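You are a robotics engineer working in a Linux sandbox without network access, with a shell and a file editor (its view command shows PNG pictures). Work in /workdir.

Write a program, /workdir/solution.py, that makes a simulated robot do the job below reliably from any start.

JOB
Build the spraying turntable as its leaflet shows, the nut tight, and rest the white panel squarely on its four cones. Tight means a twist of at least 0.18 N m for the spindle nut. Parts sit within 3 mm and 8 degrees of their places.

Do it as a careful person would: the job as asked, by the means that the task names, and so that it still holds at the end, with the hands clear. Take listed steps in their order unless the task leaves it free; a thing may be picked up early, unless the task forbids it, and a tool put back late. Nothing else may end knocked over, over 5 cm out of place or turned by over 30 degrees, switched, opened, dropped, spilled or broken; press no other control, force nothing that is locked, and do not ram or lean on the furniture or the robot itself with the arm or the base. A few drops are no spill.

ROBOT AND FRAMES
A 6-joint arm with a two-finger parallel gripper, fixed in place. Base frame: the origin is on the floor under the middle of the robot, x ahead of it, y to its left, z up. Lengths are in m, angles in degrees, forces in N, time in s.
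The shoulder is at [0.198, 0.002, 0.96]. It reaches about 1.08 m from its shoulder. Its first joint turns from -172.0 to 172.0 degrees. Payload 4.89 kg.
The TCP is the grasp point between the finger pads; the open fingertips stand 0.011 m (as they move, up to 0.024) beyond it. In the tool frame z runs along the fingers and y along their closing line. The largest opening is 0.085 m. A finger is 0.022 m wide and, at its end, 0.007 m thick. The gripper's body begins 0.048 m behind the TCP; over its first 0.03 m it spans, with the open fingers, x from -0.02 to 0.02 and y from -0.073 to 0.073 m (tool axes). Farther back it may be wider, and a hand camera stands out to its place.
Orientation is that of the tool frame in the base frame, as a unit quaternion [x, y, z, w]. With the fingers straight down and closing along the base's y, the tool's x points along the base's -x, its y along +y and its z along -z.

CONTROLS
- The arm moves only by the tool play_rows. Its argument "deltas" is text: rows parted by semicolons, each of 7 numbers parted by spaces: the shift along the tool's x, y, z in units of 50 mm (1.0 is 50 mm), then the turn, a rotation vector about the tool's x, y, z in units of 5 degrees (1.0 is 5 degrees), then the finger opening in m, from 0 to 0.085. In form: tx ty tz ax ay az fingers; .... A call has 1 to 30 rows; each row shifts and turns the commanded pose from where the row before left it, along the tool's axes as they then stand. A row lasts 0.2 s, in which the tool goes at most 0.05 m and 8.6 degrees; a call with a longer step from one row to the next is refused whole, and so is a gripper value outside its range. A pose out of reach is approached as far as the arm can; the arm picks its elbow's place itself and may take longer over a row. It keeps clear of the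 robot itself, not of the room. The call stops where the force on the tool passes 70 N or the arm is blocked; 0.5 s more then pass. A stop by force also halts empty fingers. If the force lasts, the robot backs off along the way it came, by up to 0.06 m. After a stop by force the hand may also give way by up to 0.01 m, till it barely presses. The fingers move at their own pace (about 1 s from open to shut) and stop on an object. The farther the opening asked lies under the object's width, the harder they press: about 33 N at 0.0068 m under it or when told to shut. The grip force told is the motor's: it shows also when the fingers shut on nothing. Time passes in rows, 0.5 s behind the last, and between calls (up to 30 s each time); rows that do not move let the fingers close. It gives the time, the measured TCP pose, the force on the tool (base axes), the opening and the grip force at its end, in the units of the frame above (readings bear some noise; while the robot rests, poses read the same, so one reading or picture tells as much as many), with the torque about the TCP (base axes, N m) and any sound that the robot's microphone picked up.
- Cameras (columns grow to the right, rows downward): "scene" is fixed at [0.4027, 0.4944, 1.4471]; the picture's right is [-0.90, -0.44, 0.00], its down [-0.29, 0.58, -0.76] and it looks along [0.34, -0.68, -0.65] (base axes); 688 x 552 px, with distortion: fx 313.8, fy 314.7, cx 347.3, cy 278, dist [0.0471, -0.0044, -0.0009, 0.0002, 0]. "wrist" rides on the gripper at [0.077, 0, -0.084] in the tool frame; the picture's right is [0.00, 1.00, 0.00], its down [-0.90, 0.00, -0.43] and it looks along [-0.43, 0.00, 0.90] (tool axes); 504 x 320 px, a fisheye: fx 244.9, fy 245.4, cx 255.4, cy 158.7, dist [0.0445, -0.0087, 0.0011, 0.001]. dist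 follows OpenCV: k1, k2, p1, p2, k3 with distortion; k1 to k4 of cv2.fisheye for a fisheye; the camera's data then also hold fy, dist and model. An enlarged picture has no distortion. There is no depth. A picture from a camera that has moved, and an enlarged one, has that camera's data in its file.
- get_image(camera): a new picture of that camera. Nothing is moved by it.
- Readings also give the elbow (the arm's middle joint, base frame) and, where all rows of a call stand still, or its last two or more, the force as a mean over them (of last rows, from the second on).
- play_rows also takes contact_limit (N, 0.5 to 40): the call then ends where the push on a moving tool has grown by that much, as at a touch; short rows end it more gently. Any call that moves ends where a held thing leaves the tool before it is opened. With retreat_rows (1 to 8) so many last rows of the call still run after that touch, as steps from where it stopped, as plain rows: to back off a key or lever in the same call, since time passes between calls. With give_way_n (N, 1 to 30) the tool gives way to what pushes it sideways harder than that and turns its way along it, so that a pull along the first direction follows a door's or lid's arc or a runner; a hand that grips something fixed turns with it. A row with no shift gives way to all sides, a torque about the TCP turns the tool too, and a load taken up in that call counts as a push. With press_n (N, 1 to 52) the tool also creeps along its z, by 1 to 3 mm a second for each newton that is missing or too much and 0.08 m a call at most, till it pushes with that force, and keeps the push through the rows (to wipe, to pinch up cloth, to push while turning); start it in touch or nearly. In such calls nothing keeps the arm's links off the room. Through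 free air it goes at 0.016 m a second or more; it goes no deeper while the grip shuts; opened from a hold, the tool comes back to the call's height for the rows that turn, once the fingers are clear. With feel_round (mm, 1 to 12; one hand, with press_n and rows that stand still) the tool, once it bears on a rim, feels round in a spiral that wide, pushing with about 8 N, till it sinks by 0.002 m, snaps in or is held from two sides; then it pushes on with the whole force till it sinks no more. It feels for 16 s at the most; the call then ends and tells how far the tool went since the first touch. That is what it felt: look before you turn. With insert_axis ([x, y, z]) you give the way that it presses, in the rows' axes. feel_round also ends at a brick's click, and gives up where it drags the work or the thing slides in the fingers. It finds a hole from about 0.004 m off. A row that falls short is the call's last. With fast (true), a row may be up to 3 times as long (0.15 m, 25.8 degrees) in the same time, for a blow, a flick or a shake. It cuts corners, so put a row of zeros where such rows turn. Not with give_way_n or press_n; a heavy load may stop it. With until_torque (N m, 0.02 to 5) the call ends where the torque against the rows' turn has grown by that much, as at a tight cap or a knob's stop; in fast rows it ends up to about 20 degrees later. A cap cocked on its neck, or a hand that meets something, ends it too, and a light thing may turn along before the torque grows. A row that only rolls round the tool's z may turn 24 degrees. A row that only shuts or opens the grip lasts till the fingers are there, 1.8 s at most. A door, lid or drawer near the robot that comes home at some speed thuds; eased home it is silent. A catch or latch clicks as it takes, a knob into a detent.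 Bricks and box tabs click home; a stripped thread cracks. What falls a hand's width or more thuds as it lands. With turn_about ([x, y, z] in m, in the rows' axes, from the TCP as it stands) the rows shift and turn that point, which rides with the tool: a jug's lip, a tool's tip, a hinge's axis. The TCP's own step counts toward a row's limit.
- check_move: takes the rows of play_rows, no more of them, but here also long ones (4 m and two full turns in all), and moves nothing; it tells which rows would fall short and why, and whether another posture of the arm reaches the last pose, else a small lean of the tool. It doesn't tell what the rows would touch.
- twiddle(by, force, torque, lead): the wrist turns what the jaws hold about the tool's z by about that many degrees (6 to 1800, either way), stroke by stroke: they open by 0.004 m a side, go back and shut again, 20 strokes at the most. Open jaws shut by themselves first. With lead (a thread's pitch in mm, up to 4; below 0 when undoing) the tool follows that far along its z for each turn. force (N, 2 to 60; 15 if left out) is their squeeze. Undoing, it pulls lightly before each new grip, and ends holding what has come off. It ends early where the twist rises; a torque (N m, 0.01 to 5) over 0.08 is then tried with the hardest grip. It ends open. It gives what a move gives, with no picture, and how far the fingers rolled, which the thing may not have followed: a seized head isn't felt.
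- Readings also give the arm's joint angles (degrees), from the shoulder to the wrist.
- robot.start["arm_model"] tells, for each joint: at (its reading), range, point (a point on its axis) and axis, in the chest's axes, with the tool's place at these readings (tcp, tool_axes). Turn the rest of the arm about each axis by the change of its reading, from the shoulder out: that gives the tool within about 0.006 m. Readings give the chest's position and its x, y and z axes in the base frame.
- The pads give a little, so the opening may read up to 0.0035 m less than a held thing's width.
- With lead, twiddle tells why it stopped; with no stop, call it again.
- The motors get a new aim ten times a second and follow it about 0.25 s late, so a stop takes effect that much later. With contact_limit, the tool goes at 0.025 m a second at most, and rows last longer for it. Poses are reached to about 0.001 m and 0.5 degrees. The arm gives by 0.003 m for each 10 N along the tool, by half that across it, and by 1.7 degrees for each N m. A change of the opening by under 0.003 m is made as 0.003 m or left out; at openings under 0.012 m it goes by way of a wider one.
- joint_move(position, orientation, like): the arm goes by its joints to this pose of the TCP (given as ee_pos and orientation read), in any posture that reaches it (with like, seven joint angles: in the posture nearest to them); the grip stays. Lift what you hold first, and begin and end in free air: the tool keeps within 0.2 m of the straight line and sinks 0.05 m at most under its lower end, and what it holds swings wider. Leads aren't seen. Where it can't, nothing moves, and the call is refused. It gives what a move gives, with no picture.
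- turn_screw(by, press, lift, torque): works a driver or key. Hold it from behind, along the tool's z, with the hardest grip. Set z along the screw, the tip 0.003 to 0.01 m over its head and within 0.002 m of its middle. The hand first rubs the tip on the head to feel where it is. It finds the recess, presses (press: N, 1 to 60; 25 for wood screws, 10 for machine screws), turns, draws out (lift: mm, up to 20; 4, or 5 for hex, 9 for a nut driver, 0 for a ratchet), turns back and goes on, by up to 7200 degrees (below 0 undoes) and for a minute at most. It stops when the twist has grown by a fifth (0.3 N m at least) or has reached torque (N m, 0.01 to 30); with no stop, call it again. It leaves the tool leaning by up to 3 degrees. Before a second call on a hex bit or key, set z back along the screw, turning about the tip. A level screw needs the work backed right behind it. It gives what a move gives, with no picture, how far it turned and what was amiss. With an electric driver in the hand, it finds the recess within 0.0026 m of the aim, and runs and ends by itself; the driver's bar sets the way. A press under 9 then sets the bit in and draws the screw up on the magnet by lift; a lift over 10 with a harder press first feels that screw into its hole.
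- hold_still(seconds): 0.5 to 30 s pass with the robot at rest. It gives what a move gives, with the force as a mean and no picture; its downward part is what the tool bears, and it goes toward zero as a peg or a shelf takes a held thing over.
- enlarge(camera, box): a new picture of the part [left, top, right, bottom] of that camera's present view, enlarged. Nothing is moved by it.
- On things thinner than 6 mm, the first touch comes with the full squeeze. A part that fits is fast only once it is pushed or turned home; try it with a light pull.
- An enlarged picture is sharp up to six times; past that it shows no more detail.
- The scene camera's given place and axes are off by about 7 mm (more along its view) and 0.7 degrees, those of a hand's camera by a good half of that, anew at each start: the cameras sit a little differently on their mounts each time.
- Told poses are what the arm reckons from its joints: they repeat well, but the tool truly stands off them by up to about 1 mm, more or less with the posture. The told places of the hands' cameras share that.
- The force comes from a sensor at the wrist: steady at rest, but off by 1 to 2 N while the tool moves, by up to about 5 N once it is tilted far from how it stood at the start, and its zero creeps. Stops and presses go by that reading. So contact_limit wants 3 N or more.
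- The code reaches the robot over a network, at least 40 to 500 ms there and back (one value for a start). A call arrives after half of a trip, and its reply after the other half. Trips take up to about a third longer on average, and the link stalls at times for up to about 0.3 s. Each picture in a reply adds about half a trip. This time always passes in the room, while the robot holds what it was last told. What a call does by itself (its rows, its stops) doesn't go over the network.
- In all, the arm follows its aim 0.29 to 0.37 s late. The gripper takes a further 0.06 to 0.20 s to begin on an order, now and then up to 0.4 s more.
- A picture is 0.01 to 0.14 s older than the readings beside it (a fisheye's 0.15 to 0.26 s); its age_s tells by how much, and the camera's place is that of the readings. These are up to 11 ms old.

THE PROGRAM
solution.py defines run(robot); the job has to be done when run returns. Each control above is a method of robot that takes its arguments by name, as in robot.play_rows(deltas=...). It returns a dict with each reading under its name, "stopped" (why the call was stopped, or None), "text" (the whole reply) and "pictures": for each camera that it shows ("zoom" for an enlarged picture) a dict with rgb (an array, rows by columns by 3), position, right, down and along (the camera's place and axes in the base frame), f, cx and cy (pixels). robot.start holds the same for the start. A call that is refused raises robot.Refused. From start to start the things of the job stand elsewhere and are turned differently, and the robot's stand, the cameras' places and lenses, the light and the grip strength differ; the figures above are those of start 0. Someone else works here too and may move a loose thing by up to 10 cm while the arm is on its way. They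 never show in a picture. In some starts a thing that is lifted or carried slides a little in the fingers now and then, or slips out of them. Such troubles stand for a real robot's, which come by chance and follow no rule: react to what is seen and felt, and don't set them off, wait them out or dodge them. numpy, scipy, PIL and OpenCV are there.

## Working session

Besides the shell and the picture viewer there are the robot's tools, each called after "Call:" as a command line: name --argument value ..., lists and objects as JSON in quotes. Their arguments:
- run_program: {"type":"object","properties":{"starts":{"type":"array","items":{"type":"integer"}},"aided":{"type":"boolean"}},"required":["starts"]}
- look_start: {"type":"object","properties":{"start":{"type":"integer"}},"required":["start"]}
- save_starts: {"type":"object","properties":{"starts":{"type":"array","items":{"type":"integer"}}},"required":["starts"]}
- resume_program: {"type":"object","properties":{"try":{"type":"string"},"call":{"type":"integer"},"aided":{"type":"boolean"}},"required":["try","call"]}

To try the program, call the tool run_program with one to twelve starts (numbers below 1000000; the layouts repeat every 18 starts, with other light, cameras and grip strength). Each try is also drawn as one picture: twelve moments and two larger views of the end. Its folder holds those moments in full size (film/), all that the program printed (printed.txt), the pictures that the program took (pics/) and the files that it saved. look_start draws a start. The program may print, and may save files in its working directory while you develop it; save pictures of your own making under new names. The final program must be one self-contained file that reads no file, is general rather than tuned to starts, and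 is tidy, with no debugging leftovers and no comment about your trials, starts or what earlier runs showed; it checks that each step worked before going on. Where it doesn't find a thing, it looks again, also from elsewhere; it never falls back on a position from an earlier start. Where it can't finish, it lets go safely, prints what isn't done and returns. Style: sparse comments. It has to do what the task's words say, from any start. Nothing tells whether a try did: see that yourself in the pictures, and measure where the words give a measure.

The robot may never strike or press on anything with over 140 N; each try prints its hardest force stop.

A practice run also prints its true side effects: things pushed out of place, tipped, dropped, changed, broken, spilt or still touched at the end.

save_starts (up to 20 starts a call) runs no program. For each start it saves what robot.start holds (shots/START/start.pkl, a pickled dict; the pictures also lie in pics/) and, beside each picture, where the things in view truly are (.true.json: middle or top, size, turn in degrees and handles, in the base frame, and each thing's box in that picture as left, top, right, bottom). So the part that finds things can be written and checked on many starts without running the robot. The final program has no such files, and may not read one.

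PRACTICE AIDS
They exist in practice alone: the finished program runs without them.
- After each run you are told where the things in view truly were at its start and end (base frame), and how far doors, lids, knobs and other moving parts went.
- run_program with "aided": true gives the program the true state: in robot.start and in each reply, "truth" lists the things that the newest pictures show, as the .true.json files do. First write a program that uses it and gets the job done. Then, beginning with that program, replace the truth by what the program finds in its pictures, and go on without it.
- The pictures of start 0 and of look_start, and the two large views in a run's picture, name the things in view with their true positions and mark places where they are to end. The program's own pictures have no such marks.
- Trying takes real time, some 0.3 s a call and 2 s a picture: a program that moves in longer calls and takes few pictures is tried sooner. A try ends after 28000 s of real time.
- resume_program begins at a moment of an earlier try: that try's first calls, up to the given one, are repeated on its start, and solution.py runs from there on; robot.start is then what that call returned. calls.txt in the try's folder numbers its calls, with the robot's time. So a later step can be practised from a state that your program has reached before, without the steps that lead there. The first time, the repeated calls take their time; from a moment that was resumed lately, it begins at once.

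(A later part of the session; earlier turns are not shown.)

```bash
cd /workdir && wc -l src/*.py && cat mk.sh && cat src/a_geom.py src/z_dev.py
```

```text
  197 src/a_geom.py
  241 src/b_vision.py
  190 src/c_parts.py
  160 src/d_arm.py
  706 src/e_job.py
   53 src/z_dev.py
 1547 total
cd /workdir; cat src/[a-e]_*.py src/z_dev.py $1 > solution.py; python3 -m py_compile solution.py; date
"""Builds the spraying turntable and rests the panel on its cones.

Parts are found and measured by fitting their known edges to the hand camera's pictures.
"""
import contextlib
import functools
import itertools
from collections import Counter, namedtuple

import cv2
import numpy as np
from scipy.spatial.transform import Rotation

MM = 0.001
DEG = np.pi / 180
UP = np.array([0.0, 0.0, 1.0])
inv = np.linalg.inv
norm = np.linalg.norm


class Setback(Exception):
    """A part was missed or lost; the job goes on after a new look round."""


class Trouble(Exception):
    """A step that cannot be finished."""


# Geometry

def frame(pos=(0, 0, 0), turn=(0, 0, 0)):
    pose = np.eye(4)
    pose[:3, :3] = Rotation.from_rotvec(turn).as_matrix()
    pose[:3, 3] = pos
    return pose


def apply(pose, points):
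    return np.asarray(points) @ pose[:3, :3].T + pose[:3, 3]


def shifted(pose, by):
    return frame(by) @ pose


def upright(pos, yaw=0.0):
    return frame(pos, (0, 0, yaw))


def hand(pos, yaw=0.0, lean=0.0):
    """Fingers down; a lean above 0 raises the camera's side."""
    return upright(pos, yaw) @ frame(turn=(0, np.pi + lean, 0))


def wrap(angle, period=2 * np.pi):
    return (angle + period / 2) % period - period / 2


def heading(pose):
    return np.arctan2(-pose[0, 1], pose[1, 1])


def tilt(pose):
    return np.arccos(np.clip(pose[2, 2], -1, 1))


def tipped(pos, way, angle):
    return upright(pos, way) @ frame(turn=(0, angle, 0))


def apart(a, b):
    return norm(a[:2, 3] - b[:2, 3])


def circle(angles):
    return np.stack([np.cos(angles), np.sin(angles), np.zeros_like(angles)], -1)


def grid(half_x, half_y, step):
    xs, ys = (np.arange(-round(h / step), round(h / step) + 1) * step for h in (half_x, half_y))
    return np.array([(x, y, 0.0) for x in xs for y in ys])


def fingertip(gap):
    """How far the fingertips stand beyond the TCP."""
    return np.sqrt(0.05715 ** 2 - (gap / 2 - 0.0055) ** 2) - 0.0329


def sightlines(points, eye):
    rays = eye - points
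    rays /= norm(rays, axis=1, keepdims=True)
    return points[:, None] + rays[:, None] * np.geomspace(0.7 * MM, 0.11, 36)[:, None]


class Turned:
    """Round bodies (x, y, [(radius, height), ...]) and their sharp rims (x, y, radius, height), in mm."""

    def __init__(self, bodies, rims):
        self.bodies = [(np.array([x, y, 0]) * MM, np.array(line) * MM) for x, y, line in bodies]
        self.radius = max(line[:, 0].max() for _, line in self.bodies)
        self.height = max(line[:, 1].max() for _, line in self.bodies)
        self.step = np.clip(self.radius / 14, 0.9 * MM, 2.5 * MM)
        points, tangents = [], []
        for x, y, radius, height in np.array(rims) * MM:
            count = int(np.clip(2 * np.pi * radius / self.step, 24, 90))
            angles = np.linspace(0, 2 * np.pi, count, endpoint=False)
            points.append(circle(angles) * radius + (x, y, height))
            tangents.append(circle(angles + np.pi / 2))
        self.points, self.tangents = np.vstack(points), np.vstack(tangents)
        self.skin = np.vstack([centre + circle(np.linspace(0, 2 * np.pi, 8 + int(radius / MM))) * radius + UP * height
                               for centre, line in self.bodies for a, b in zip(line, line[1:])
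                               for radius, height in np.linspace(a, b, 2 + int(norm(b - a) / (8 * MM)))])

    def holds(self, points):
        inside = np.zeros(points.shape[:-1], bool)
        for centre, line in self.bodies:
            radius = np.interp(points[..., 2], line[:, 1], line[:, 0], left=0, right=0)
            inside |= np.hypot(points[..., 0] - centre[0], points[..., 1] - centre[1]) < radius - 0.05 * MM
        return inside

    def edges(self, eye):
        points, tangents = [self.points], [self.tangents]
        for centre, line in self.bodies:
            way = eye - centre
            for (r0, z0), (r1, z1) in zip(line, line[1:]):
                count = round(np.hypot(r1 - r0, z1 - z0) / self.step * norm(way[:2]) / norm(way))
                if z1 - z0 < 0.3 * MM or not count:
                    continue
                slope = (r0 + (r1 - r0) * (way[2] - z0) / (z1 - z0)) / norm(way[:2])
                if abs(slope) < 0.95:
                    share = (np.arange(count) + 0.5) / count
                    for out in circle(np.arctan2(way[1], way[0]) + np.array([-1, 1]) * np.arccos(slope)):
                        along = out * (r1 - r0) + UP * (z1 - z0)
                        points.append(centre + out * r0 + UP * z0 + share[:, None] * along)
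                        tangents.append(np.tile(along / norm(along), (len(share), 1)))
        return np.vstack(points), np.vstack(tangents)


class Slab:
    """A block with eased edges, of which only the outline shows; sizes in mm."""

    def __init__(self, length, width, height, eased):
        self.half = np.array([length, width, height]) * MM / 2
        self.radius, self.height = norm(self.half[:2]), height * MM
        self.core = self.half - eased * MM
        self.eased = eased * MM
        self.skin = np.vstack([grid(*self.half[:2], 4 * MM) + UP * level for level in (0, self.height)])

    def holds(self, points):
        return np.all(np.abs(points - UP * self.half[2]) < self.core, axis=-1)

    def edges(self, eye):
        eye = eye - UP * self.half[2]
        points, tangents = [], []
        for axis, *signs in itertools.product(range(3), (-1, 1), (-1, 1)):
            along, across = np.eye(3)[axis], [k for k in range(3) if k != axis]
            corner = np.zeros(3)
            corner[across] = signs * self.core[across]
            out = np.cross(along, eye - corner)
            out *= np.sign(out @ np.sign(corner)) / norm(out)
            if np.all(out[across] * signs >= 0):
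                steps = np.linspace(-0.92, 0.92, int(self.core[axis] / (1.5 * MM)))[:, None]
                points.append(corner + out * self.eased + steps * along * self.core[axis])
                tangents.append(np.tile(along, (len(steps), 1)))
        return np.vstack(points) + UP * self.half[2], np.vstack(tangents)


def lathed(line, rims):
    return Turned([(0, 0, line)], [(0, 0, *rim) for rim in rims])


def platter(cones=(False,) * 4):
    """The platter, with a cone on each peg so marked."""
    posts = [(x, y, [(11, 8), (11, 30.5), (2, 58.5)] if cone else [(4, 8), (4, 15), (2.9, 18.5)])
             for (x, y), cone in zip(PEGS, cones)]
    return Turned([(0, 0, [(90, 0), (90, 8), (18.2, 8.01), (18.2, 25)])] + posts,
                  [(0, 0, 90, 0), (0, 0, 90, 8), (0, 0, 18.2, 25), (0, 0, 9.3, 25)]
                  + [(x, y, *line[end]) for x, y, line in posts for end in (0, -1)])


SOCKETS = circle(np.arange(5) * 72 * DEG)[:, :2] * 60
PEGS = np.array([(60, 20), (-60, 20), (60, -20), (-60, -20)])
BASE = Turned([(0, 0, [(85, 0), (85, 13), (82, 16)]), (0, 0, [(4, 16), (4, 90), (3, 92)])]
              + [(x, y, [(15.5, 16), (15.5, 23)]) for x, y in SOCKETS],
              [(0, 0, 85, 13), (0, 0, 82, 16), (0, 0, 3, 92)]
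              + [(x, y, radius, 23) for x, y in SOCKETS for radius in (11.2, 15.5)])
SHAPES = {
    'caster': lathed([(10, 0), (11, 1), (11, 18.4), (8.5, 21), (6.4, 21.1), (5.4, 22.7), (4, 23.8), (2.2, 24.65),
                      (0.1, 25)], [(10, 0), (11, 18.4), (8.5, 21), (6.5, 21)]),
    'bush': lathed([(17, 0), (17, 4), (9, 4.01), (9, 52)], [(17, 0), (17, 4), (9, 52), (4.45, 52)]),
    'platter': platter(),
    'collar': lathed([(14, 0), (14, 8)], [(14, 0), (14, 8), (4.45, 8)]),
    'nut': lathed([(9, 0), (9, 4.99), (15, 5), (15, 14)], [(9, 0), (15, 5), (15, 14), (4.3, 14)]),
    'cone': lathed([(11, 0), (11, 22), (2, 50)], [(11, 0), (2, 50)]),
    'panel': Slab(160, 56, 15, 2),
}
FLAT = ('platter', 'panel')


# ---- development only
import pickle, traceback, os, time
LOG, MARKS, DEV = [], [], {}
def fmt(x):
    if isinstance(x, Thing):
        return '\n    %s %s %.2f' % (x.kind, fmt(x.pose), x.match)
    if isinstance(x, np.ndarray) and x.shape == (4, 4):
        return '[%.1f %.1f %.1f | ' % tuple(x[:3, 3] * 1000) + '%.1f %.1f %.1f]' % tuple(Rotation.from_matrix(x[:3, :3]).as_rotvec(degrees=True))
    if isinstance(x, np.ndarray) and x.shape == (3,):
        return '(%.2f %.2f %.2f)' % tuple(x * 1000)
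    if isinstance(x, (float, np.floating)):
        return '%.4g' % x
    return str(x)
def note(*a, seen=None):
    arm = DEV.get('arm')
    tag = ''
    if seen:
        view, shape, pose = seen
        im = cv2.convertScaleAbs(view.rgb[:, :, ::-1], alpha=min(2.5, 130 / view.rgb.mean()))
        for u, v in view.pixel(apply(pose, outline(shape, pose, view)[0])):
            cv2.circle(im, (int(u * 16), int(v * 16)), 12, (0, 0, 255), -1, cv2.LINE_AA, 4)
        MARKS.append(0); tag = '#%d' % len(MARKS)
        cv2.putText(im, tag + ' ' + str(a[0]), (5, 20), 0, 0.7, (255, 255, 0), 2)
        cv2.imwrite('m%03d.jpg' % len(MARKS), im)
        tag += ' v%d' % getattr(view, 'index', -1)
    with open('notes.txt', 'a') as f:
        print('%6.1f' % (arm.state['clock'] if arm else 0), *[fmt(x) for x in a], tag, file=f)
def sounds(arm):
    return [l for l in arm.state['text'].split('\n') if not l.startswith(('clock', 'ee_pos', 'orientation', 'force', 'mean force', 'ft_torque', 'finger_gap', 'grip_force', 'joint', 'elbow', 'chest'))]
_vinit = View.__init__
def _logged(self, picture, mount, tool, gap):
    _vinit(self, picture, mount, tool, gap)
    self.index = len(LOG)
    p = {k: v for k, v in picture.items() if k != 'rgb'}
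    p['jpg'] = cv2.imencode('.jpg', picture['rgb'], [cv2.IMWRITE_JPEG_QUALITY, 97, cv2.IMWRITE_JPEG_SAMPLING_FACTOR, cv2.IMWRITE_JPEG_SAMPLING_FACTOR_444])[1]
    LOG.append(('', p, tool, gap, None))
View.__init__ = _logged
_jinit = Job.__init__
def _job(self, robot):
    _jinit(self, robot); DEV['arm'] = self.arm; DEV['job'] = self
Job.__init__ = _job
_run = run
def run(robot):
    t0 = time.process_time()
    try:
        _run(robot)
    except BaseException:
        note(traceback.format_exc())
    job = DEV['job']
    pickle.dump(dict(log=LOG, mount=job.arm.mount, base=job.base, wood=job.palette and tuple(job.palette)), open('log.pkl', 'wb'))
    print('cpu %.0f' % (time.process_time() - t0), 'built', len(job.built))
```

```bash
cd /workdir && cat src/b_vision.py
```

```text
# Seeing

class View:
    """A picture of the hand camera. `mount` is the shared correction of the camera's told place."""

    def __init__(self, picture, mount, tool, gap):
        self.lens = {key: picture.get(key) for key in ('f', 'fy', 'cx', 'cy', 'dist')}
        self.told = np.eye(4)
        self.told[:3, :3] = Rotation.from_matrix(
            np.column_stack([picture[key] for key in ('right', 'down', 'along')])).as_matrix()
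        self.told[:3, 3] = picture['position']
        self.mount, self.tool, self.gap = mount, tool, gap
        self.rgb = picture['rgb']
        self.size = np.array(self.rgb.shape[1::-1])
        self.tones = cv2.GaussianBlur(np.log(self.rgb.astype(np.float32) + 10), (0, 0), 0.8)
        self.fields = {}

    @property
    def camera(self):
        return self.told @ self.mount

    @property
    def eye(self):
        return self.camera[:3, 3]

    def pixel(self, points):
        return project(self.lens, self.camera, points)

    def rays(self, pixels):
        lens = self.lens
        flat = (pixels + 0.5 - (lens['cx'], lens['cy'])) / (lens['f'], lens['fy'] or lens['f'])
        if lens['dist'] is not None:
            flat = cv2.fisheye.undistortPoints(flat[None], np.eye(3), np.asarray(lens['dist'], float))[0]
        return np.column_stack([flat, np.ones(len(flat))]) @ self.camera[:3, :3].T

    def grain(self, point):
        """The size of a pixel at that point."""
        return (point - self.eye) @ self.camera[:3, 2] / self.lens['f']

    def shows(self, points, margin=3):
        pixels = self.pixel(points)
        to_tool = inv(self.tool)
        x, y, z = np.moveaxis(sightlines(apply(to_tool, points), apply(to_tool, self.eye)), -1, 0)
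        behind = fingertip(self.gap) + MM - z
        beside = np.abs(y) - self.gap / 2
        fingers = (behind > 0) & (np.abs(x) < 12 * MM + 0.1 * behind) & (beside > 0) & (beside < 10 * MM + behind / 2)
        return np.all((pixels > margin) & (pixels < self.size - margin), axis=1) & ~fingers.any(axis=1)

    def sample(self, image, pixels):
        flat = pixels.reshape(-1, pixels.shape[-2], 2).astype(np.float32)
        values = cv2.remap(image, flat, None, cv2.INTER_LINEAR, borderMode=cv2.BORDER_REPLICATE)
        return values.reshape(*pixels.shape[:-1], -1)

    def edges(self):
        return edge_field(self.tones, 0.02, sharp=True)

    def field(self, blur):
        blur = round(max(blur, 0.5), 1)
        if blur not in self.fields:
            self.fields[blur] = cv2.GaussianBlur(self.edges, (0, 0), blur)
        return self.fields[blur]


def edge_field(tones, faint, sharp=False):
    """Edge strength (0 to 1) times the cosine and sine of twice the edge normal's angle."""
    gx, gy = (cv2.Sobel(tones, cv2.CV_32F, *order) / 8 for order in ((1, 0), (0, 1)))
    twice = np.arctan2(2 * (gx * gy).sum(2), (gx * gx - gy * gy).sum(2))
    slope = np.sqrt((gx * gx + gy * gy).sum(2))
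    if sharp:
        pixels = np.dstack(np.indices(slope.shape, np.float32)[::-1])
        across = 2.5 * circle(twice / 2)[..., :2]
        beside = [cv2.remap(slope, pixels + way, None, cv2.INTER_LINEAR) for way in (across, -across)]
        slope = np.maximum(slope - np.mean(beside, axis=0), 0)
    return circle(twice)[..., :2] * (slope ** 2 / (slope ** 2 + faint ** 2))[..., None]


def project(lens, camera, points):
    local = (np.asarray(points) - camera[:3, 3]) @ camera[:3, :3]
    if lens['dist'] is None:
        flat = local[..., :2] / np.maximum(local[..., 2:], 1e-3)
    else:
        off = norm(local[..., :2], axis=-1, keepdims=True) + 1e-9
        angle = np.arctan2(off, local[..., 2:])
        flat = local[..., :2] / off * angle * np.polyval([*lens['dist'][::-1], 1], angle ** 2)
    return flat * (lens['f'], lens['fy'] or lens['f']) + (lens['cx'] - 0.5, lens['cy'] - 0.5)


def outline(shape, pose, view, covers=(), whole=False):
    """The shape's edge points that face the camera, and their normals in the picture."""
    eye = apply(inv(pose), view.eye)
    points, tangents = shape.edges(eye)
    seen = ~shape.holds(sightlines(points, eye)).any(axis=1)
    for cover, place in covers:
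        to_cover = inv(place)
        seen &= ~cover.holds(sightlines(apply(to_cover @ pose, points), apply(to_cover, view.eye))).any(axis=1)
    if not whole:
        seen &= view.shows(apply(pose, points))
    points, tangents = points[seen], tangents[seen]
    along = view.pixel(apply(pose, points + tangents * 1e-4)) - view.pixel(apply(pose, points))
    return points, along[:, ::-1] * (1, -1) / (norm(along, axis=1, keepdims=True) + 1e-12)


def rate(shape, pose, view, shifts, step, covers=(), most=90):
    """How well the picture's edges follow the shape's, for each shift of its pose."""
    points, normals = outline(shape, pose, view, covers, whole=True)
    if len(points) < 8:
        return np.zeros(len(shifts))
    some = np.linspace(0, len(points) - 1, min(most, len(points))).astype(int)
    nx, ny = normals[some].T
    pixels = view.pixel(apply(pose, points[some]) + shifts[:, None])
    field = view.sample(view.field(0.4 * step / view.grain(pose[:3, 3])), pixels)
    within = np.all((pixels > 1) & (pixels < view.size - 2), axis=-1)
    return (within * (field[..., 0] * (nx * nx - ny * ny) + field[..., 1] * 2 * nx * ny)).mean(axis=1)


def seek(shape, poses, view, shifts, step, covers=(), count=1, most=90):
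    """The likeliest of the poses, each at its best shift."""
    rated = []
    for pose in poses:
        scores = rate(shape, pose, view, shifts, step, covers, most)
        rated.append((scores.max(), shifted(pose, shifts[scores.argmax()])))
    return [pose for _, pose in sorted(rated, key=lambda entry: -entry[0])[:count]]


class Trace:
    """The picture's edges that lie within `reach` of the shape's."""

    def __init__(self, shape, pose, view, reach, covers=()):
        self.view, self.grain = view, view.grain(apply(pose, UP * shape.height / 2))
        self.points, self.normals = outline(shape, pose, view, covers)
        self.pixels = view.pixel(apply(pose, self.points))
        self.weights = np.zeros(len(self.points))
        if not len(self.points):
            return
        span = max(2.0, reach / self.grain)
        steps = np.arange(-round(2 * span) - 2, round(2 * span) + 3) / 2
        lines = self.pixels[:, None] + self.normals[:, None] * steps[:, None]
        aside = (self.normals[:, ::-1] * (1, -1))[:, None]
        tones = np.mean([view.sample(view.tones, lines + aside * k) for k in (-2, -1, 0, 1, 2)], axis=0)
        slopes = norm(tones[:, 2:] - tones[:, :-2], axis=2)
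        before, peak, after = slopes[:, :-2], slopes[:, 1:-1], slopes[:, 2:]
        steps = steps[2:-2]
        peaks = peak * (peak >= before) * (peak >= after)
        best = np.arange(len(peak)), np.argmax(peaks * np.exp(-(steps / span) ** 2), axis=1)
        bend = np.minimum(before[best] - 2 * peak[best] + after[best], -1e-9)
        offsets = steps[best[1]] + np.clip((before[best] - after[best]) / bend / 4, -0.5, 0.5)
        self.pixels = self.pixels + self.normals * offsets[:, None]
        self.weights = peaks[best] ** 2 / (peaks[best] ** 2 + 0.03 ** 2)

    def misses(self, pose):
        return ((self.view.pixel(apply(pose, self.points)) - self.pixels) * self.normals).sum(axis=1) * self.grain

    def match(self, pose):
        """The share of the edges that the picture bears out, with all directions counting alike."""
        if len(self.points) < 10:
            return 0.0
        hits = self.weights * np.exp(-(self.misses(pose) / max(0.25 * MM, self.grain)) ** 2)
        return np.average(hits, weights=1 / ((self.normals @ self.normals.T) ** 4).sum(axis=1))


def solve(misses, weights, values, spread, outlier):
    """Robust least squares; `spread` says how far each value is expected to stray from zero."""
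    free = np.flatnonzero(spread)
    values = values.copy()
    for _ in range(4):
        now = misses(values)
        slopes = np.column_stack([(misses(values + 1e-6 * np.eye(len(values))[k]) - now) / 1e-6 for k in free])
        trust = weights / (1 + (now / outlier) ** 2) / (0.5 * MM) ** 2
        prior = 1 / spread[free] ** 2
        values[free] -= np.linalg.solve(slopes.T @ (slopes * trust[:, None]) + np.diag(prior),
                                        slopes.T @ (trust * now) + prior * values[free])
    return values


def fit(shape, guess, views, shift, turn=(0, 0, 0), reach=2 * MM, covers=(), axes=np.eye(3)):
    """Refines a pose, with the expected errors `shift` (mm) and `turn` (degrees) along `axes`.

    Returns the pose and its match in the view that agrees least.
    """
    pivot = np.eye(4)
    pivot[:3, :3], pivot[:3, 3] = axes, apply(guess, UP * shape.height / 2)
    rest = inv(pivot) @ guess
    spread = np.r_[np.multiply(shift, MM), np.multiply(turn, DEG)]
    values = np.zeros(6)

    def posed(change):
        return pivot @ frame(change[:3], change[3:]) @ rest

    def misses(change):
        pose = posed(change)
        return np.concatenate([trace.misses(pose) for trace in traces])

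    for span in np.geomspace(reach, 0.4 * MM, 4):
        traces = [Trace(shape, posed(values), view, span, covers) for view in views]
        weights = np.concatenate([trace.weights for trace in traces])
        if len(weights) < 20:
            return guess, 0.0
        values = solve(misses, weights, values, spread, max(span, traces[0].grain) / 3)
    return posed(values), min(trace.match(posed(values)) for trace in traces)


def blue_disc(view):
    """The rough middle of the base's foot, from the bluest round patch and its size, or None."""
    blueness = view.tones[..., 2] - view.tones[..., 0]
    found = []
    for level in np.arange(1.0, -0.3, -0.06):
        mask = cv2.morphologyEx((blueness > level).astype(np.uint8), cv2.MORPH_OPEN, np.ones((3, 3)))
        for patch in cv2.findContours(mask, cv2.RETR_EXTERNAL, cv2.CHAIN_APPROX_NONE)[0]:
            rays = view.rays(patch[:, 0].astype(float))
            if len(patch) < 60 or rays[:, 2].max() > -0.2:
                continue
            rim = (rays[:, :2] / -rays[:, 2:]).astype(np.float32)
            middle, radius = cv2.minEnclosingCircle(rim)
            drop = BASE.radius / np.sqrt(cv2.contourArea(cv2.convexHull(rim)) / np.pi + 1e-9)
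            if cv2.contourArea(rim) > 0.8 * np.pi * radius ** 2 and drop < 0.7:
                found.append(view.eye + drop * np.array([*middle, -1]) - UP * 12 * MM)
    same = [place for place in found if norm(place - found[0]) < 0.05]
    return np.median(same, axis=0) if same else None


def calibrate(sightings, mount):
    """Corrects `mount` from views of the base, each with its own fitted pose; returns the base's pose."""
    traces = [Trace(BASE, pose, view, 0.6 * MM) for view, pose in sightings]
    first, old = sightings[0][1], mount.copy()

    def misses(values):
        mount[:] = old @ frame(values[:3], values[3:6])
        pose = first @ frame(values[6:9], values[9:])
        return np.concatenate([trace.misses(pose) for trace in traces])

    spread = np.r_[np.full(3, 8 * MM), np.full(3, DEG), np.full(3, 20 * MM), np.full(3, 3 * DEG)]
    values = np.zeros(12)
    for outlier in (10 * MM, MM, 0.3 * MM):
        values = solve(misses, np.concatenate([trace.weights for trace in traces]), values, spread, outlier)
    if np.median(np.abs(misses(values))) > 0.5 * MM:
        mount[:] = old
        return None
    return first @ frame(values[6:9], values[9:])
```

```bash
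cd /workdir && cat src/c_parts.py
```

```text
# Telling the parts

Palette = namedtuple('Palette', 'board base')
SURE = 0.55
TILTS = {'caster': (25, 50, 70, 90, 115, 140, 175), 'bush': (25, 99), 'platter': (8, 18), 'collar': (20, 40, 65, 90),
         'nut': (20, 40, 65, 90, 140, 175), 'cone': (25, 90, 108), 'panel': (12,)}


class Thing:
    """A part at a pose, and how well the pictures matched it."""

    def __init__(self, kind, pose, match=0.0):
        self.kind, self.shape, self.pose, self.match = kind, SHAPES[kind], pose, match

    @property
    def middle(self):
        return apply(self.pose, UP * self.shape.height / 2)

    @property
    def skin(self):
        return apply(self.pose, self.shape.skin)

    def gap_to(self, other):
        return min(norm(other.skin - point, axis=1).min() for point in self.skin[::5])

    def touches(self, other):
        """Whether the two would overlap, and so cannot both be real."""
        return any(a.shape.holds(apply(inv(a.pose), b.middle + grid(6 * MM, 6 * MM, 6 * MM))).any()
                   or norm(a.middle - b.middle) < 18 * MM for a, b in ((self, other), (other, self)))

    def reversed(self):
        """Its pose, end for end."""
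        return self.pose @ frame(UP * self.shape.height, (np.pi, 0, 0))

    def tidied(self):
        """The same part, right way up if both faces are alike and with a round one's y axis level."""
        pose = self.reversed() if self.kind in ('collar', 'panel') and self.pose[2, 2] < 0 else self.pose
        if tilt(pose) < 4 * DEG:
            pose = upright(self.middle - UP * self.shape.height / 2, heading(pose) * (self.kind in FLAT))
        elif self.kind not in FLAT:
            pose = tipped(pose[:3, 3], np.arctan2(pose[1, 2], pose[0, 2]), tilt(pose))
        return Thing(self.kind, pose, self.match)


def of_kind(kind, things):
    return [thing for thing in things if thing.kind == kind]


def likeliest(things, count=1):
    return sorted(things, key=lambda thing: -thing.match)[:count]


def distinct(things):
    kept = []
    for thing in sorted(things, key=lambda thing: (thing.kind not in FLAT, -thing.match)):
        if not any(thing.touches(other) for other in kept):
            kept.append(thing)
    return kept


def tone_rings(shape, pose, view, scales=(0.2, 0.45, 0.7)):
    """The picture's tones along scaled copies of the shape's outline."""
    points, _ = outline(shape, pose, view, whole=True)
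    hull = cv2.convexHull(view.pixel(apply(pose, points)).astype(np.float32))[:, 0]
    middle = (hull.min(axis=0) + hull.max(axis=0)) / 2
    return view.sample(view.tones, middle + (hull - middle) * np.array(scales)[:, None, None])


def stands_out(thing, view):
    """How far the colours on the part are from those round it, from 0 to 0.5."""
    inside = tone_rings(thing.shape, thing.pose, view).reshape(-1, 1, 3)
    around = tone_rings(thing.shape, thing.pose, view, np.linspace(1.3, 2.2, 8)).reshape(-1, 3)
    unlike = norm((inside - around) @ np.transpose([(2, 0, -2), (1, -2, 1), (0, 0.7, 0)]), axis=2)
    return np.minimum(np.percentile(unlike, 8, axis=1), 0.5).mean()


def colour_suits(kind, pose, view, palette):
    """The tones of the board and the base in `palette` stand in for a white balance."""
    shape = SHAPES[kind]
    tones = tone_rings(shape, pose, view)
    if np.percentile((tones - palette.base) @ (1, 0, -1), 75) < 0.17:
        return False
    _, green, blue = np.median(tones[-1], axis=0)
    yellow = green - blue - palette.board @ (0, 1, -1)
    if kind in ('cone', 'nut'):
        return yellow > 0.12 or (kind == 'nut' and green > np.log(250))
    if kind == 'panel':
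        out = circle(np.arange(4) * 90 * DEG)[:, None]
        sides = (out + np.cross(UP, out) * np.linspace(-0.7, 0.7, 5)[:, None] + UP) * shape.half
        beside = view.sample(view.tones, view.pixel(apply(pose, sides + out * 14 * MM)))[..., 2]
        return yellow < -0.05 and blue > np.median(beside, axis=1).max() + 0.05
    return yellow < 0.2


def busy_spots(view, level):
    """Places at that height where edges of many directions meet, as they do on any small part."""
    field = edge_field(cv2.GaussianBlur(view.tones, (0, 0), 1), 0.07)
    ahead = view.rays(view.size[None] / 2)[0]
    blur = 7 * MM / view.grain(view.eye + ahead * (level - view.eye[2]) / ahead[2])
    busy = cv2.GaussianBlur(norm(field, axis=2), (0, 0), blur) - norm(cv2.GaussianBlur(field, (0, 0), blur), axis=2)
    peaks = (busy > 0.12) & (busy == cv2.dilate(busy, np.ones((int(4 * blur) | 1,) * 2)))
    pixels = np.argwhere(peaks)[:, ::-1].astype(float)
    if not len(pixels):
        return []
    rays = view.rays(pixels)
    spots = view.eye + rays * (level - view.eye[2]) / rays[:, 2:]
    return [spot for spot in spots if view.shows(spot + grid(15 * MM, 15 * MM, 15 * MM)).all()]


def on_ray(shape, view, spot, floor, attitude=np.eye(4)):
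    """The shape resting on the floor in that attitude, with its middle on the camera's ray to the spot."""
    pose = attitude @ frame(-UP * shape.height / 2)
    level = floor - apply(pose, shape.skin)[:, 2].min()
    return shifted(pose, view.eye + (spot - view.eye) * (level - view.eye[2]) / (spot[2] - view.eye[2]))


def standing_part(kinds, view, spot, floor, palette):
    """The small part that stands at the spot, as a list of one or none."""
    found = []
    for kind in kinds:
        shape = SHAPES[kind]
        guess, = seek(shape, [on_ray(shape, view, spot, floor)], view, grid(0.016, 0.016, 1.2 * MM), 1.2 * MM)
        if colour_suits(kind, guess, view, palette):
            found.append(Thing(kind, *fit(shape, guess, [view], (2, 2, 1))))
    return [thing for thing in likeliest(found) if thing.match > SURE]


def part_anyhow(kind, views, spot, floor, palette, covers=()):
    """Parts of that kind near the spot in whatever attitude fits the views, the likeliest first."""
    shape, first, guesses = SHAPES[kind], views[0], []
    size = max(shape.radius, shape.height / 2)
    step = size / 25 + 0.6 * MM

    def refined(guess):
        pose, match = fit(shape, guess, [first], (3, 3, 3), (8, 8, 8), 1.5 * step, covers)
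        if len(views) > 1:
            ray = apply(pose, UP * shape.height / 2) - first.eye
            pose, = seek(shape, [pose], views[1], ray / norm(ray) * np.arange(-45, 20)[:, None] * MM, 2 * MM, covers)
            for reach in (2 * step, step):
                pose, match = fit(shape, pose, views, (3, 3, 3), (8, 8, 8), reach, covers)
        return [Thing(kind, pose, match)] if match > 0.2 and colour_suits(kind, pose, first, palette) else []

    spins = np.arange(0, 180, 8) * DEG if kind in FLAT else [0.0]
    for angle in np.array([0, *TILTS[kind]]) * DEG:
        ways = np.arange(0, 360 if angle else 1, 90 if kind in FLAT else 10) * DEG
        poses = [on_ray(shape, first, spot, floor, upright((0, 0, 0), spin) @ frame(turn=circle(way) * angle))
                 for spin in spins for way in ways]
        guesses += seek(shape, poses, first, grid(*[size / 2 + 0.01] * 2, step), step, count=3 * len(views), most=60)
    found = [thing for guess in guesses for thing in refined(guess)]
    for thing in likeliest(found, 2):
        found += refined(*seek(shape, [thing.reversed()], first, grid(6 * MM, 6 * MM, step), step))
    return [thing.tidied() for thing in distinct(found)]


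def part_in_hand(held, view):
    """The held part as the view shows it: first allowing for the fingers' play, then a slide, then a swivel."""
    shape, was, axes = held.shape, view.tool @ held.pose, view.tool[:3, :3]
    pad = frame(apply(view.tool, UP * 0.015))
    swivelled = [pad @ frame(turn=axes[:, 1] * angle * DEG) @ inv(pad) @ was for angle in range(-40, 41, 5)]
    best = Thing(held.kind, held.pose, 0.0)
    for poses, sideways, down in (([was], 0, [0]), ([was], 2, range(-3, 17)), (swivelled, 8, range(-8, 15))):
        shifts = np.vstack([grid(sideways * MM, 3 * MM, MM) + UP * depth * MM for depth in down]) @ axes.T
        guesses = seek(shape, poses, view, shifts, MM, count=4, most=120)
        pose, match = max((fit(shape, guess, [view], (1, 1.5, 1.5), (0.5, 1 + sideways / 2, 1.5), axes=axes)
                           for guess in guesses), key=lambda entry: entry[1])
        if match > best.match + 0.05:
            best = Thing(held.kind, inv(view.tool) @ pose, match)
        if best.match > held.match - 0.08:
            break
    return best


def flat_parts(kind, view, places, palette):
    """Candidates for the platter or the panel among the places."""
    shape, middle = SHAPES[kind], places.mean(axis=0)
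    yaws = np.arange(0, 180, 6) * DEG if kind == 'panel' else [0.0]
    scores = np.array([rate(shape, upright(middle, yaw), view, places - middle, 5 * MM, most=60) for yaw in yaws])
    found = []
    for _ in range(4):
        turn, place = np.unravel_index(scores.argmax(), scores.shape)
        scores[:, norm(places - places[place], axis=1) < 0.04] = -1
        spins = np.arange(-4, 5, 2) if kind == 'panel' else np.arange(0, 180, 5)
        guess, = seek(shape, [upright(places[place], yaws[turn] + spin * DEG) for spin in spins], view,
                      grid(6 * MM, 6 * MM, 2 * MM), 2 * MM, most=150)
        pose, match = fit(shape, guess, [view], (4, 4, 0), (0, 0, 3), 3 * MM)
        if match > 0.4 and colour_suits(kind, pose, view, palette):
            found.append(Thing(kind, pose, match))
    return found
```

```bash
cd /workdir && cat src/d_arm.py
```

```text
# Moving

def hand_boxes(gap):
    """The hand as boxes (middles and half sizes) in the tool frame."""
    side, tip = gap / 2 / MM, fingertip(gap) / MM
    spans = [((-20, 20), (-73, 73), (-95, -48)),
             ((-40, 40), (-42, 42), (-190, -85)),
             ((-55, 55), (-55, 55), (-300, -190)),
             ((62, 98), (-16, 16), (-125, -78)),
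             ((-57, -35), (-20, 20), (-125, -84))]
    for sign in (-1, 1):
        for width, thick, low, high in ((11, 8, 0, 7), (11, 14, 7, 38), (19, 40, 38, 72)):
            spans.append(((-width, width), sorted((sign * side, sign * (side + thick))), (tip - high, tip - low)))
    spans = np.array(spans) * MM
    return spans.mean(axis=2), np.ptp(spans, axis=2) / 2


def hand_corners(gap):
    middles, halves = hand_boxes(gap)
    return (middles[:, None] + halves[:, None] * list(itertools.product((-1, 1), repeat=3))).reshape(-1, 3)


def clearance(tool, gap, points):
    middles, halves = hand_boxes(gap)
    local = apply(inv(tool), points)
    local = local[(np.abs(local[:, :2]).max(axis=1) < 0.11) & (local[:, 2] < 0.04)]
    return norm(np.maximum(np.abs(local[:, None] - middles) - halves, 0), axis=2).min(initial=1.0)


class Arm:
    """Rows add to the commanded pose, so that is tracked here as `aim`."""

    OPEN = 0.085
    REACH = 0.903
    WRIST = 0.242
    HOUSING = 0.07
    GIVE = 0.35 * MM

    def __init__(self, robot):
        self.robot, self.state = robot, robot.start
        self.aim, self.gap = self.pose, self.OPEN
        self.mount = np.eye(4)
        self.fisheye = View(robot.start['pictures']['wrist'], self.mount, self.pose, self.gap)
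        self.shoulder = np.add(robot.start['chest position'], robot.start['arm_model']['point'][0])

    @property
    def pose(self):
        return frame(self.state['ee_pos'], Rotation.from_quat(self.state['orientation']).as_rotvec())

    @property
    def opening(self):
        return self.state['finger_gap']

    def overreach(self, pose):
        return norm(apply(pose, -UP * self.WRIST) - self.shoulder) - self.REACH

    def within_reach(self, pose):
        """The pose, drawn level towards the robot as far as needed."""
        for _ in range(4):
            inward = (self.shoulder - pose[:3, 3]) * (1, 1, 0)
            pose = shifted(pose, inward / norm(inward) * max(0.0, self.overreach(pose)))
        return pose

    def wrist_joints(self, pose):
        """Where the three wrist joints stand, from the hand to the forearm's end."""
        last = apply(pose, -UP * self.WRIST)
        x, y, _ = last - self.shoulder
        left = circle(np.arctan2(y, x) + np.arctan2(np.sqrt(max(0.0, x * x + y * y - 0.134 ** 2)), 0.134))
        link = np.cross(left, pose[:3, 2])
        middle = last + 0.1 * link / norm(link)
        return np.array([last, middle, middle - 0.127 * left])

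    def steps(self, start, end, pace, eased=False, swing=8 * DEG):
        """Poses along a straight line, turning the way that the last joint allows."""
        bearing = self.state['joint angles'][0] * DEG
        yaws = [bearing + wrap(heading(pose) - bearing) for pose in (start, end)]
        leans = [Rotation.from_matrix((upright((0, 0, 0), -yaw) @ pose)[:3, :3]) for yaw, pose in zip(yaws, (start, end))]
        lean = (leans[1] * leans[0].inv()).as_rotvec()
        length = max(norm(end[:3, 3] - start[:3, 3]) / pace, (abs(yaws[1] - yaws[0]) + norm(lean)) / swing)
        count = max(1, int(np.ceil(length * (1.5 if eased else 1))))
        for share in np.arange(1, count + 1) / count:
            if eased:
                share = share * share * (3 - 2 * share)
            pos = start[:3, 3] + share * (end[:3, 3] - start[:3, 3])
            turn = Rotation.from_rotvec(lean * share) * leans[0]
            yield upright(pos, yaws[0] + share * (yaws[1] - yaws[0])) @ frame(turn=turn.as_rotvec())

    def path(self, goals, *pacing):
        poses = [self.aim]
        for goal in goals:
            poses += self.steps(poses[-1], goal, *pacing)
        return poses

    def rows(self, poses):
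        rows = []
        for step in (inv(a) @ b for a, b in zip(poses, poses[1:])):
            turn = Rotation.from_matrix(step[:3, :3]).as_rotvec(degrees=True)
            rows.append(' '.join(f'{value:.5f}' for value in (*step[:3, 3] / 0.05, *turn / 5, self.gap)))
        return '; '.join(rows)

    def can_move(self, *goals):
        reply = self.robot.check_move(deltas=self.rows(self.path(goals, 0.2, False, 45 * DEG)))
        note('check', reply['text'][:400])
        return 'every row is in reach' in reply['text']

    def move(self, *goals, gap=None, **options):
        """Goes through the poses in straight lines; False if it was stopped on the way."""
        self.gap = self.gap if gap is None else gap
        poses = self.path(goals, 0.045, not options)
        for first in range(0, len(poses) - 1, 30):
            leg = poses[first:first + 31]
            self.state = self.robot.play_rows(deltas=self.rows(leg), **options)
            self.aim = leg[-1]
            if self.state['stopped'] or norm(self.pose[:3, 3] - self.aim[:3, 3]) > 12 * MM:
                self.halted(leg)
                return False
        return True

    def halted(self, leg):
        """After a stop the commanded pose lies on the rows' line, as far along as the tool got."""
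        line = [pose for a, b in zip(leg, leg[1:]) for pose in self.steps(a, b, 0.25 * MM)]
        here = self.pose
        self.aim = min(line, key=lambda pose: norm(pose[:3, 3] - here[:3, 3]))
        if norm(self.aim[:3, 3] - here[:3, 3]) > 3 * MM:
            self.aim = here

    def grip(self, gap):
        self.move(self.aim, gap=gap)

    def press(self, force, **options):
        """Pushes along the fingers for a moment, then takes the push off."""
        self.move(*[self.aim] * 8, press_n=force, **options)
        self.aim = self.pose @ frame(UP * force * self.GIVE)
        self.move(self.pose)

    def rest(self, seconds=0.5):
        """Comes to rest in free air, so that the next move makes up for this one's error."""
        self.state = self.robot.hold_still(seconds=seconds)
        self.aim = self.pose

    def look(self):
        return View(self.robot.get_image(camera='wrist')['pictures']['wrist'], self.mount, self.pose, self.opening)

    def zoom(self, points):
        """An enlarged picture that holds the points."""
        camera = self.pose @ inv(self.fisheye.tool) @ self.fisheye.camera
        size = self.fisheye.size
        pixels = np.clip(project(self.fisheye.lens, camera, points), 0, size)
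        middle = (pixels.min(axis=0) + pixels.max(axis=0)) / 2
        half = np.maximum(np.ptp(pixels, axis=0) / 2, 20)
        box = np.r_[np.maximum(middle - half, 0), np.minimum(middle + half, size)]
        reply = self.robot.enlarge(camera='wrist', box=[int(round(edge)) for edge in box])
        return View(reply['pictures']['zoom'], self.mount, self.pose, self.opening)

    def close_up(self, thing, margin):
        ring = circle(np.arange(12) * 30 * DEG) * (thing.shape.radius + margin)
        ends = min(margin, 6 * MM)
        return self.zoom(apply(thing.pose, np.vstack([ring - UP * ends, ring + UP * (thing.shape.height + ends)])))
```

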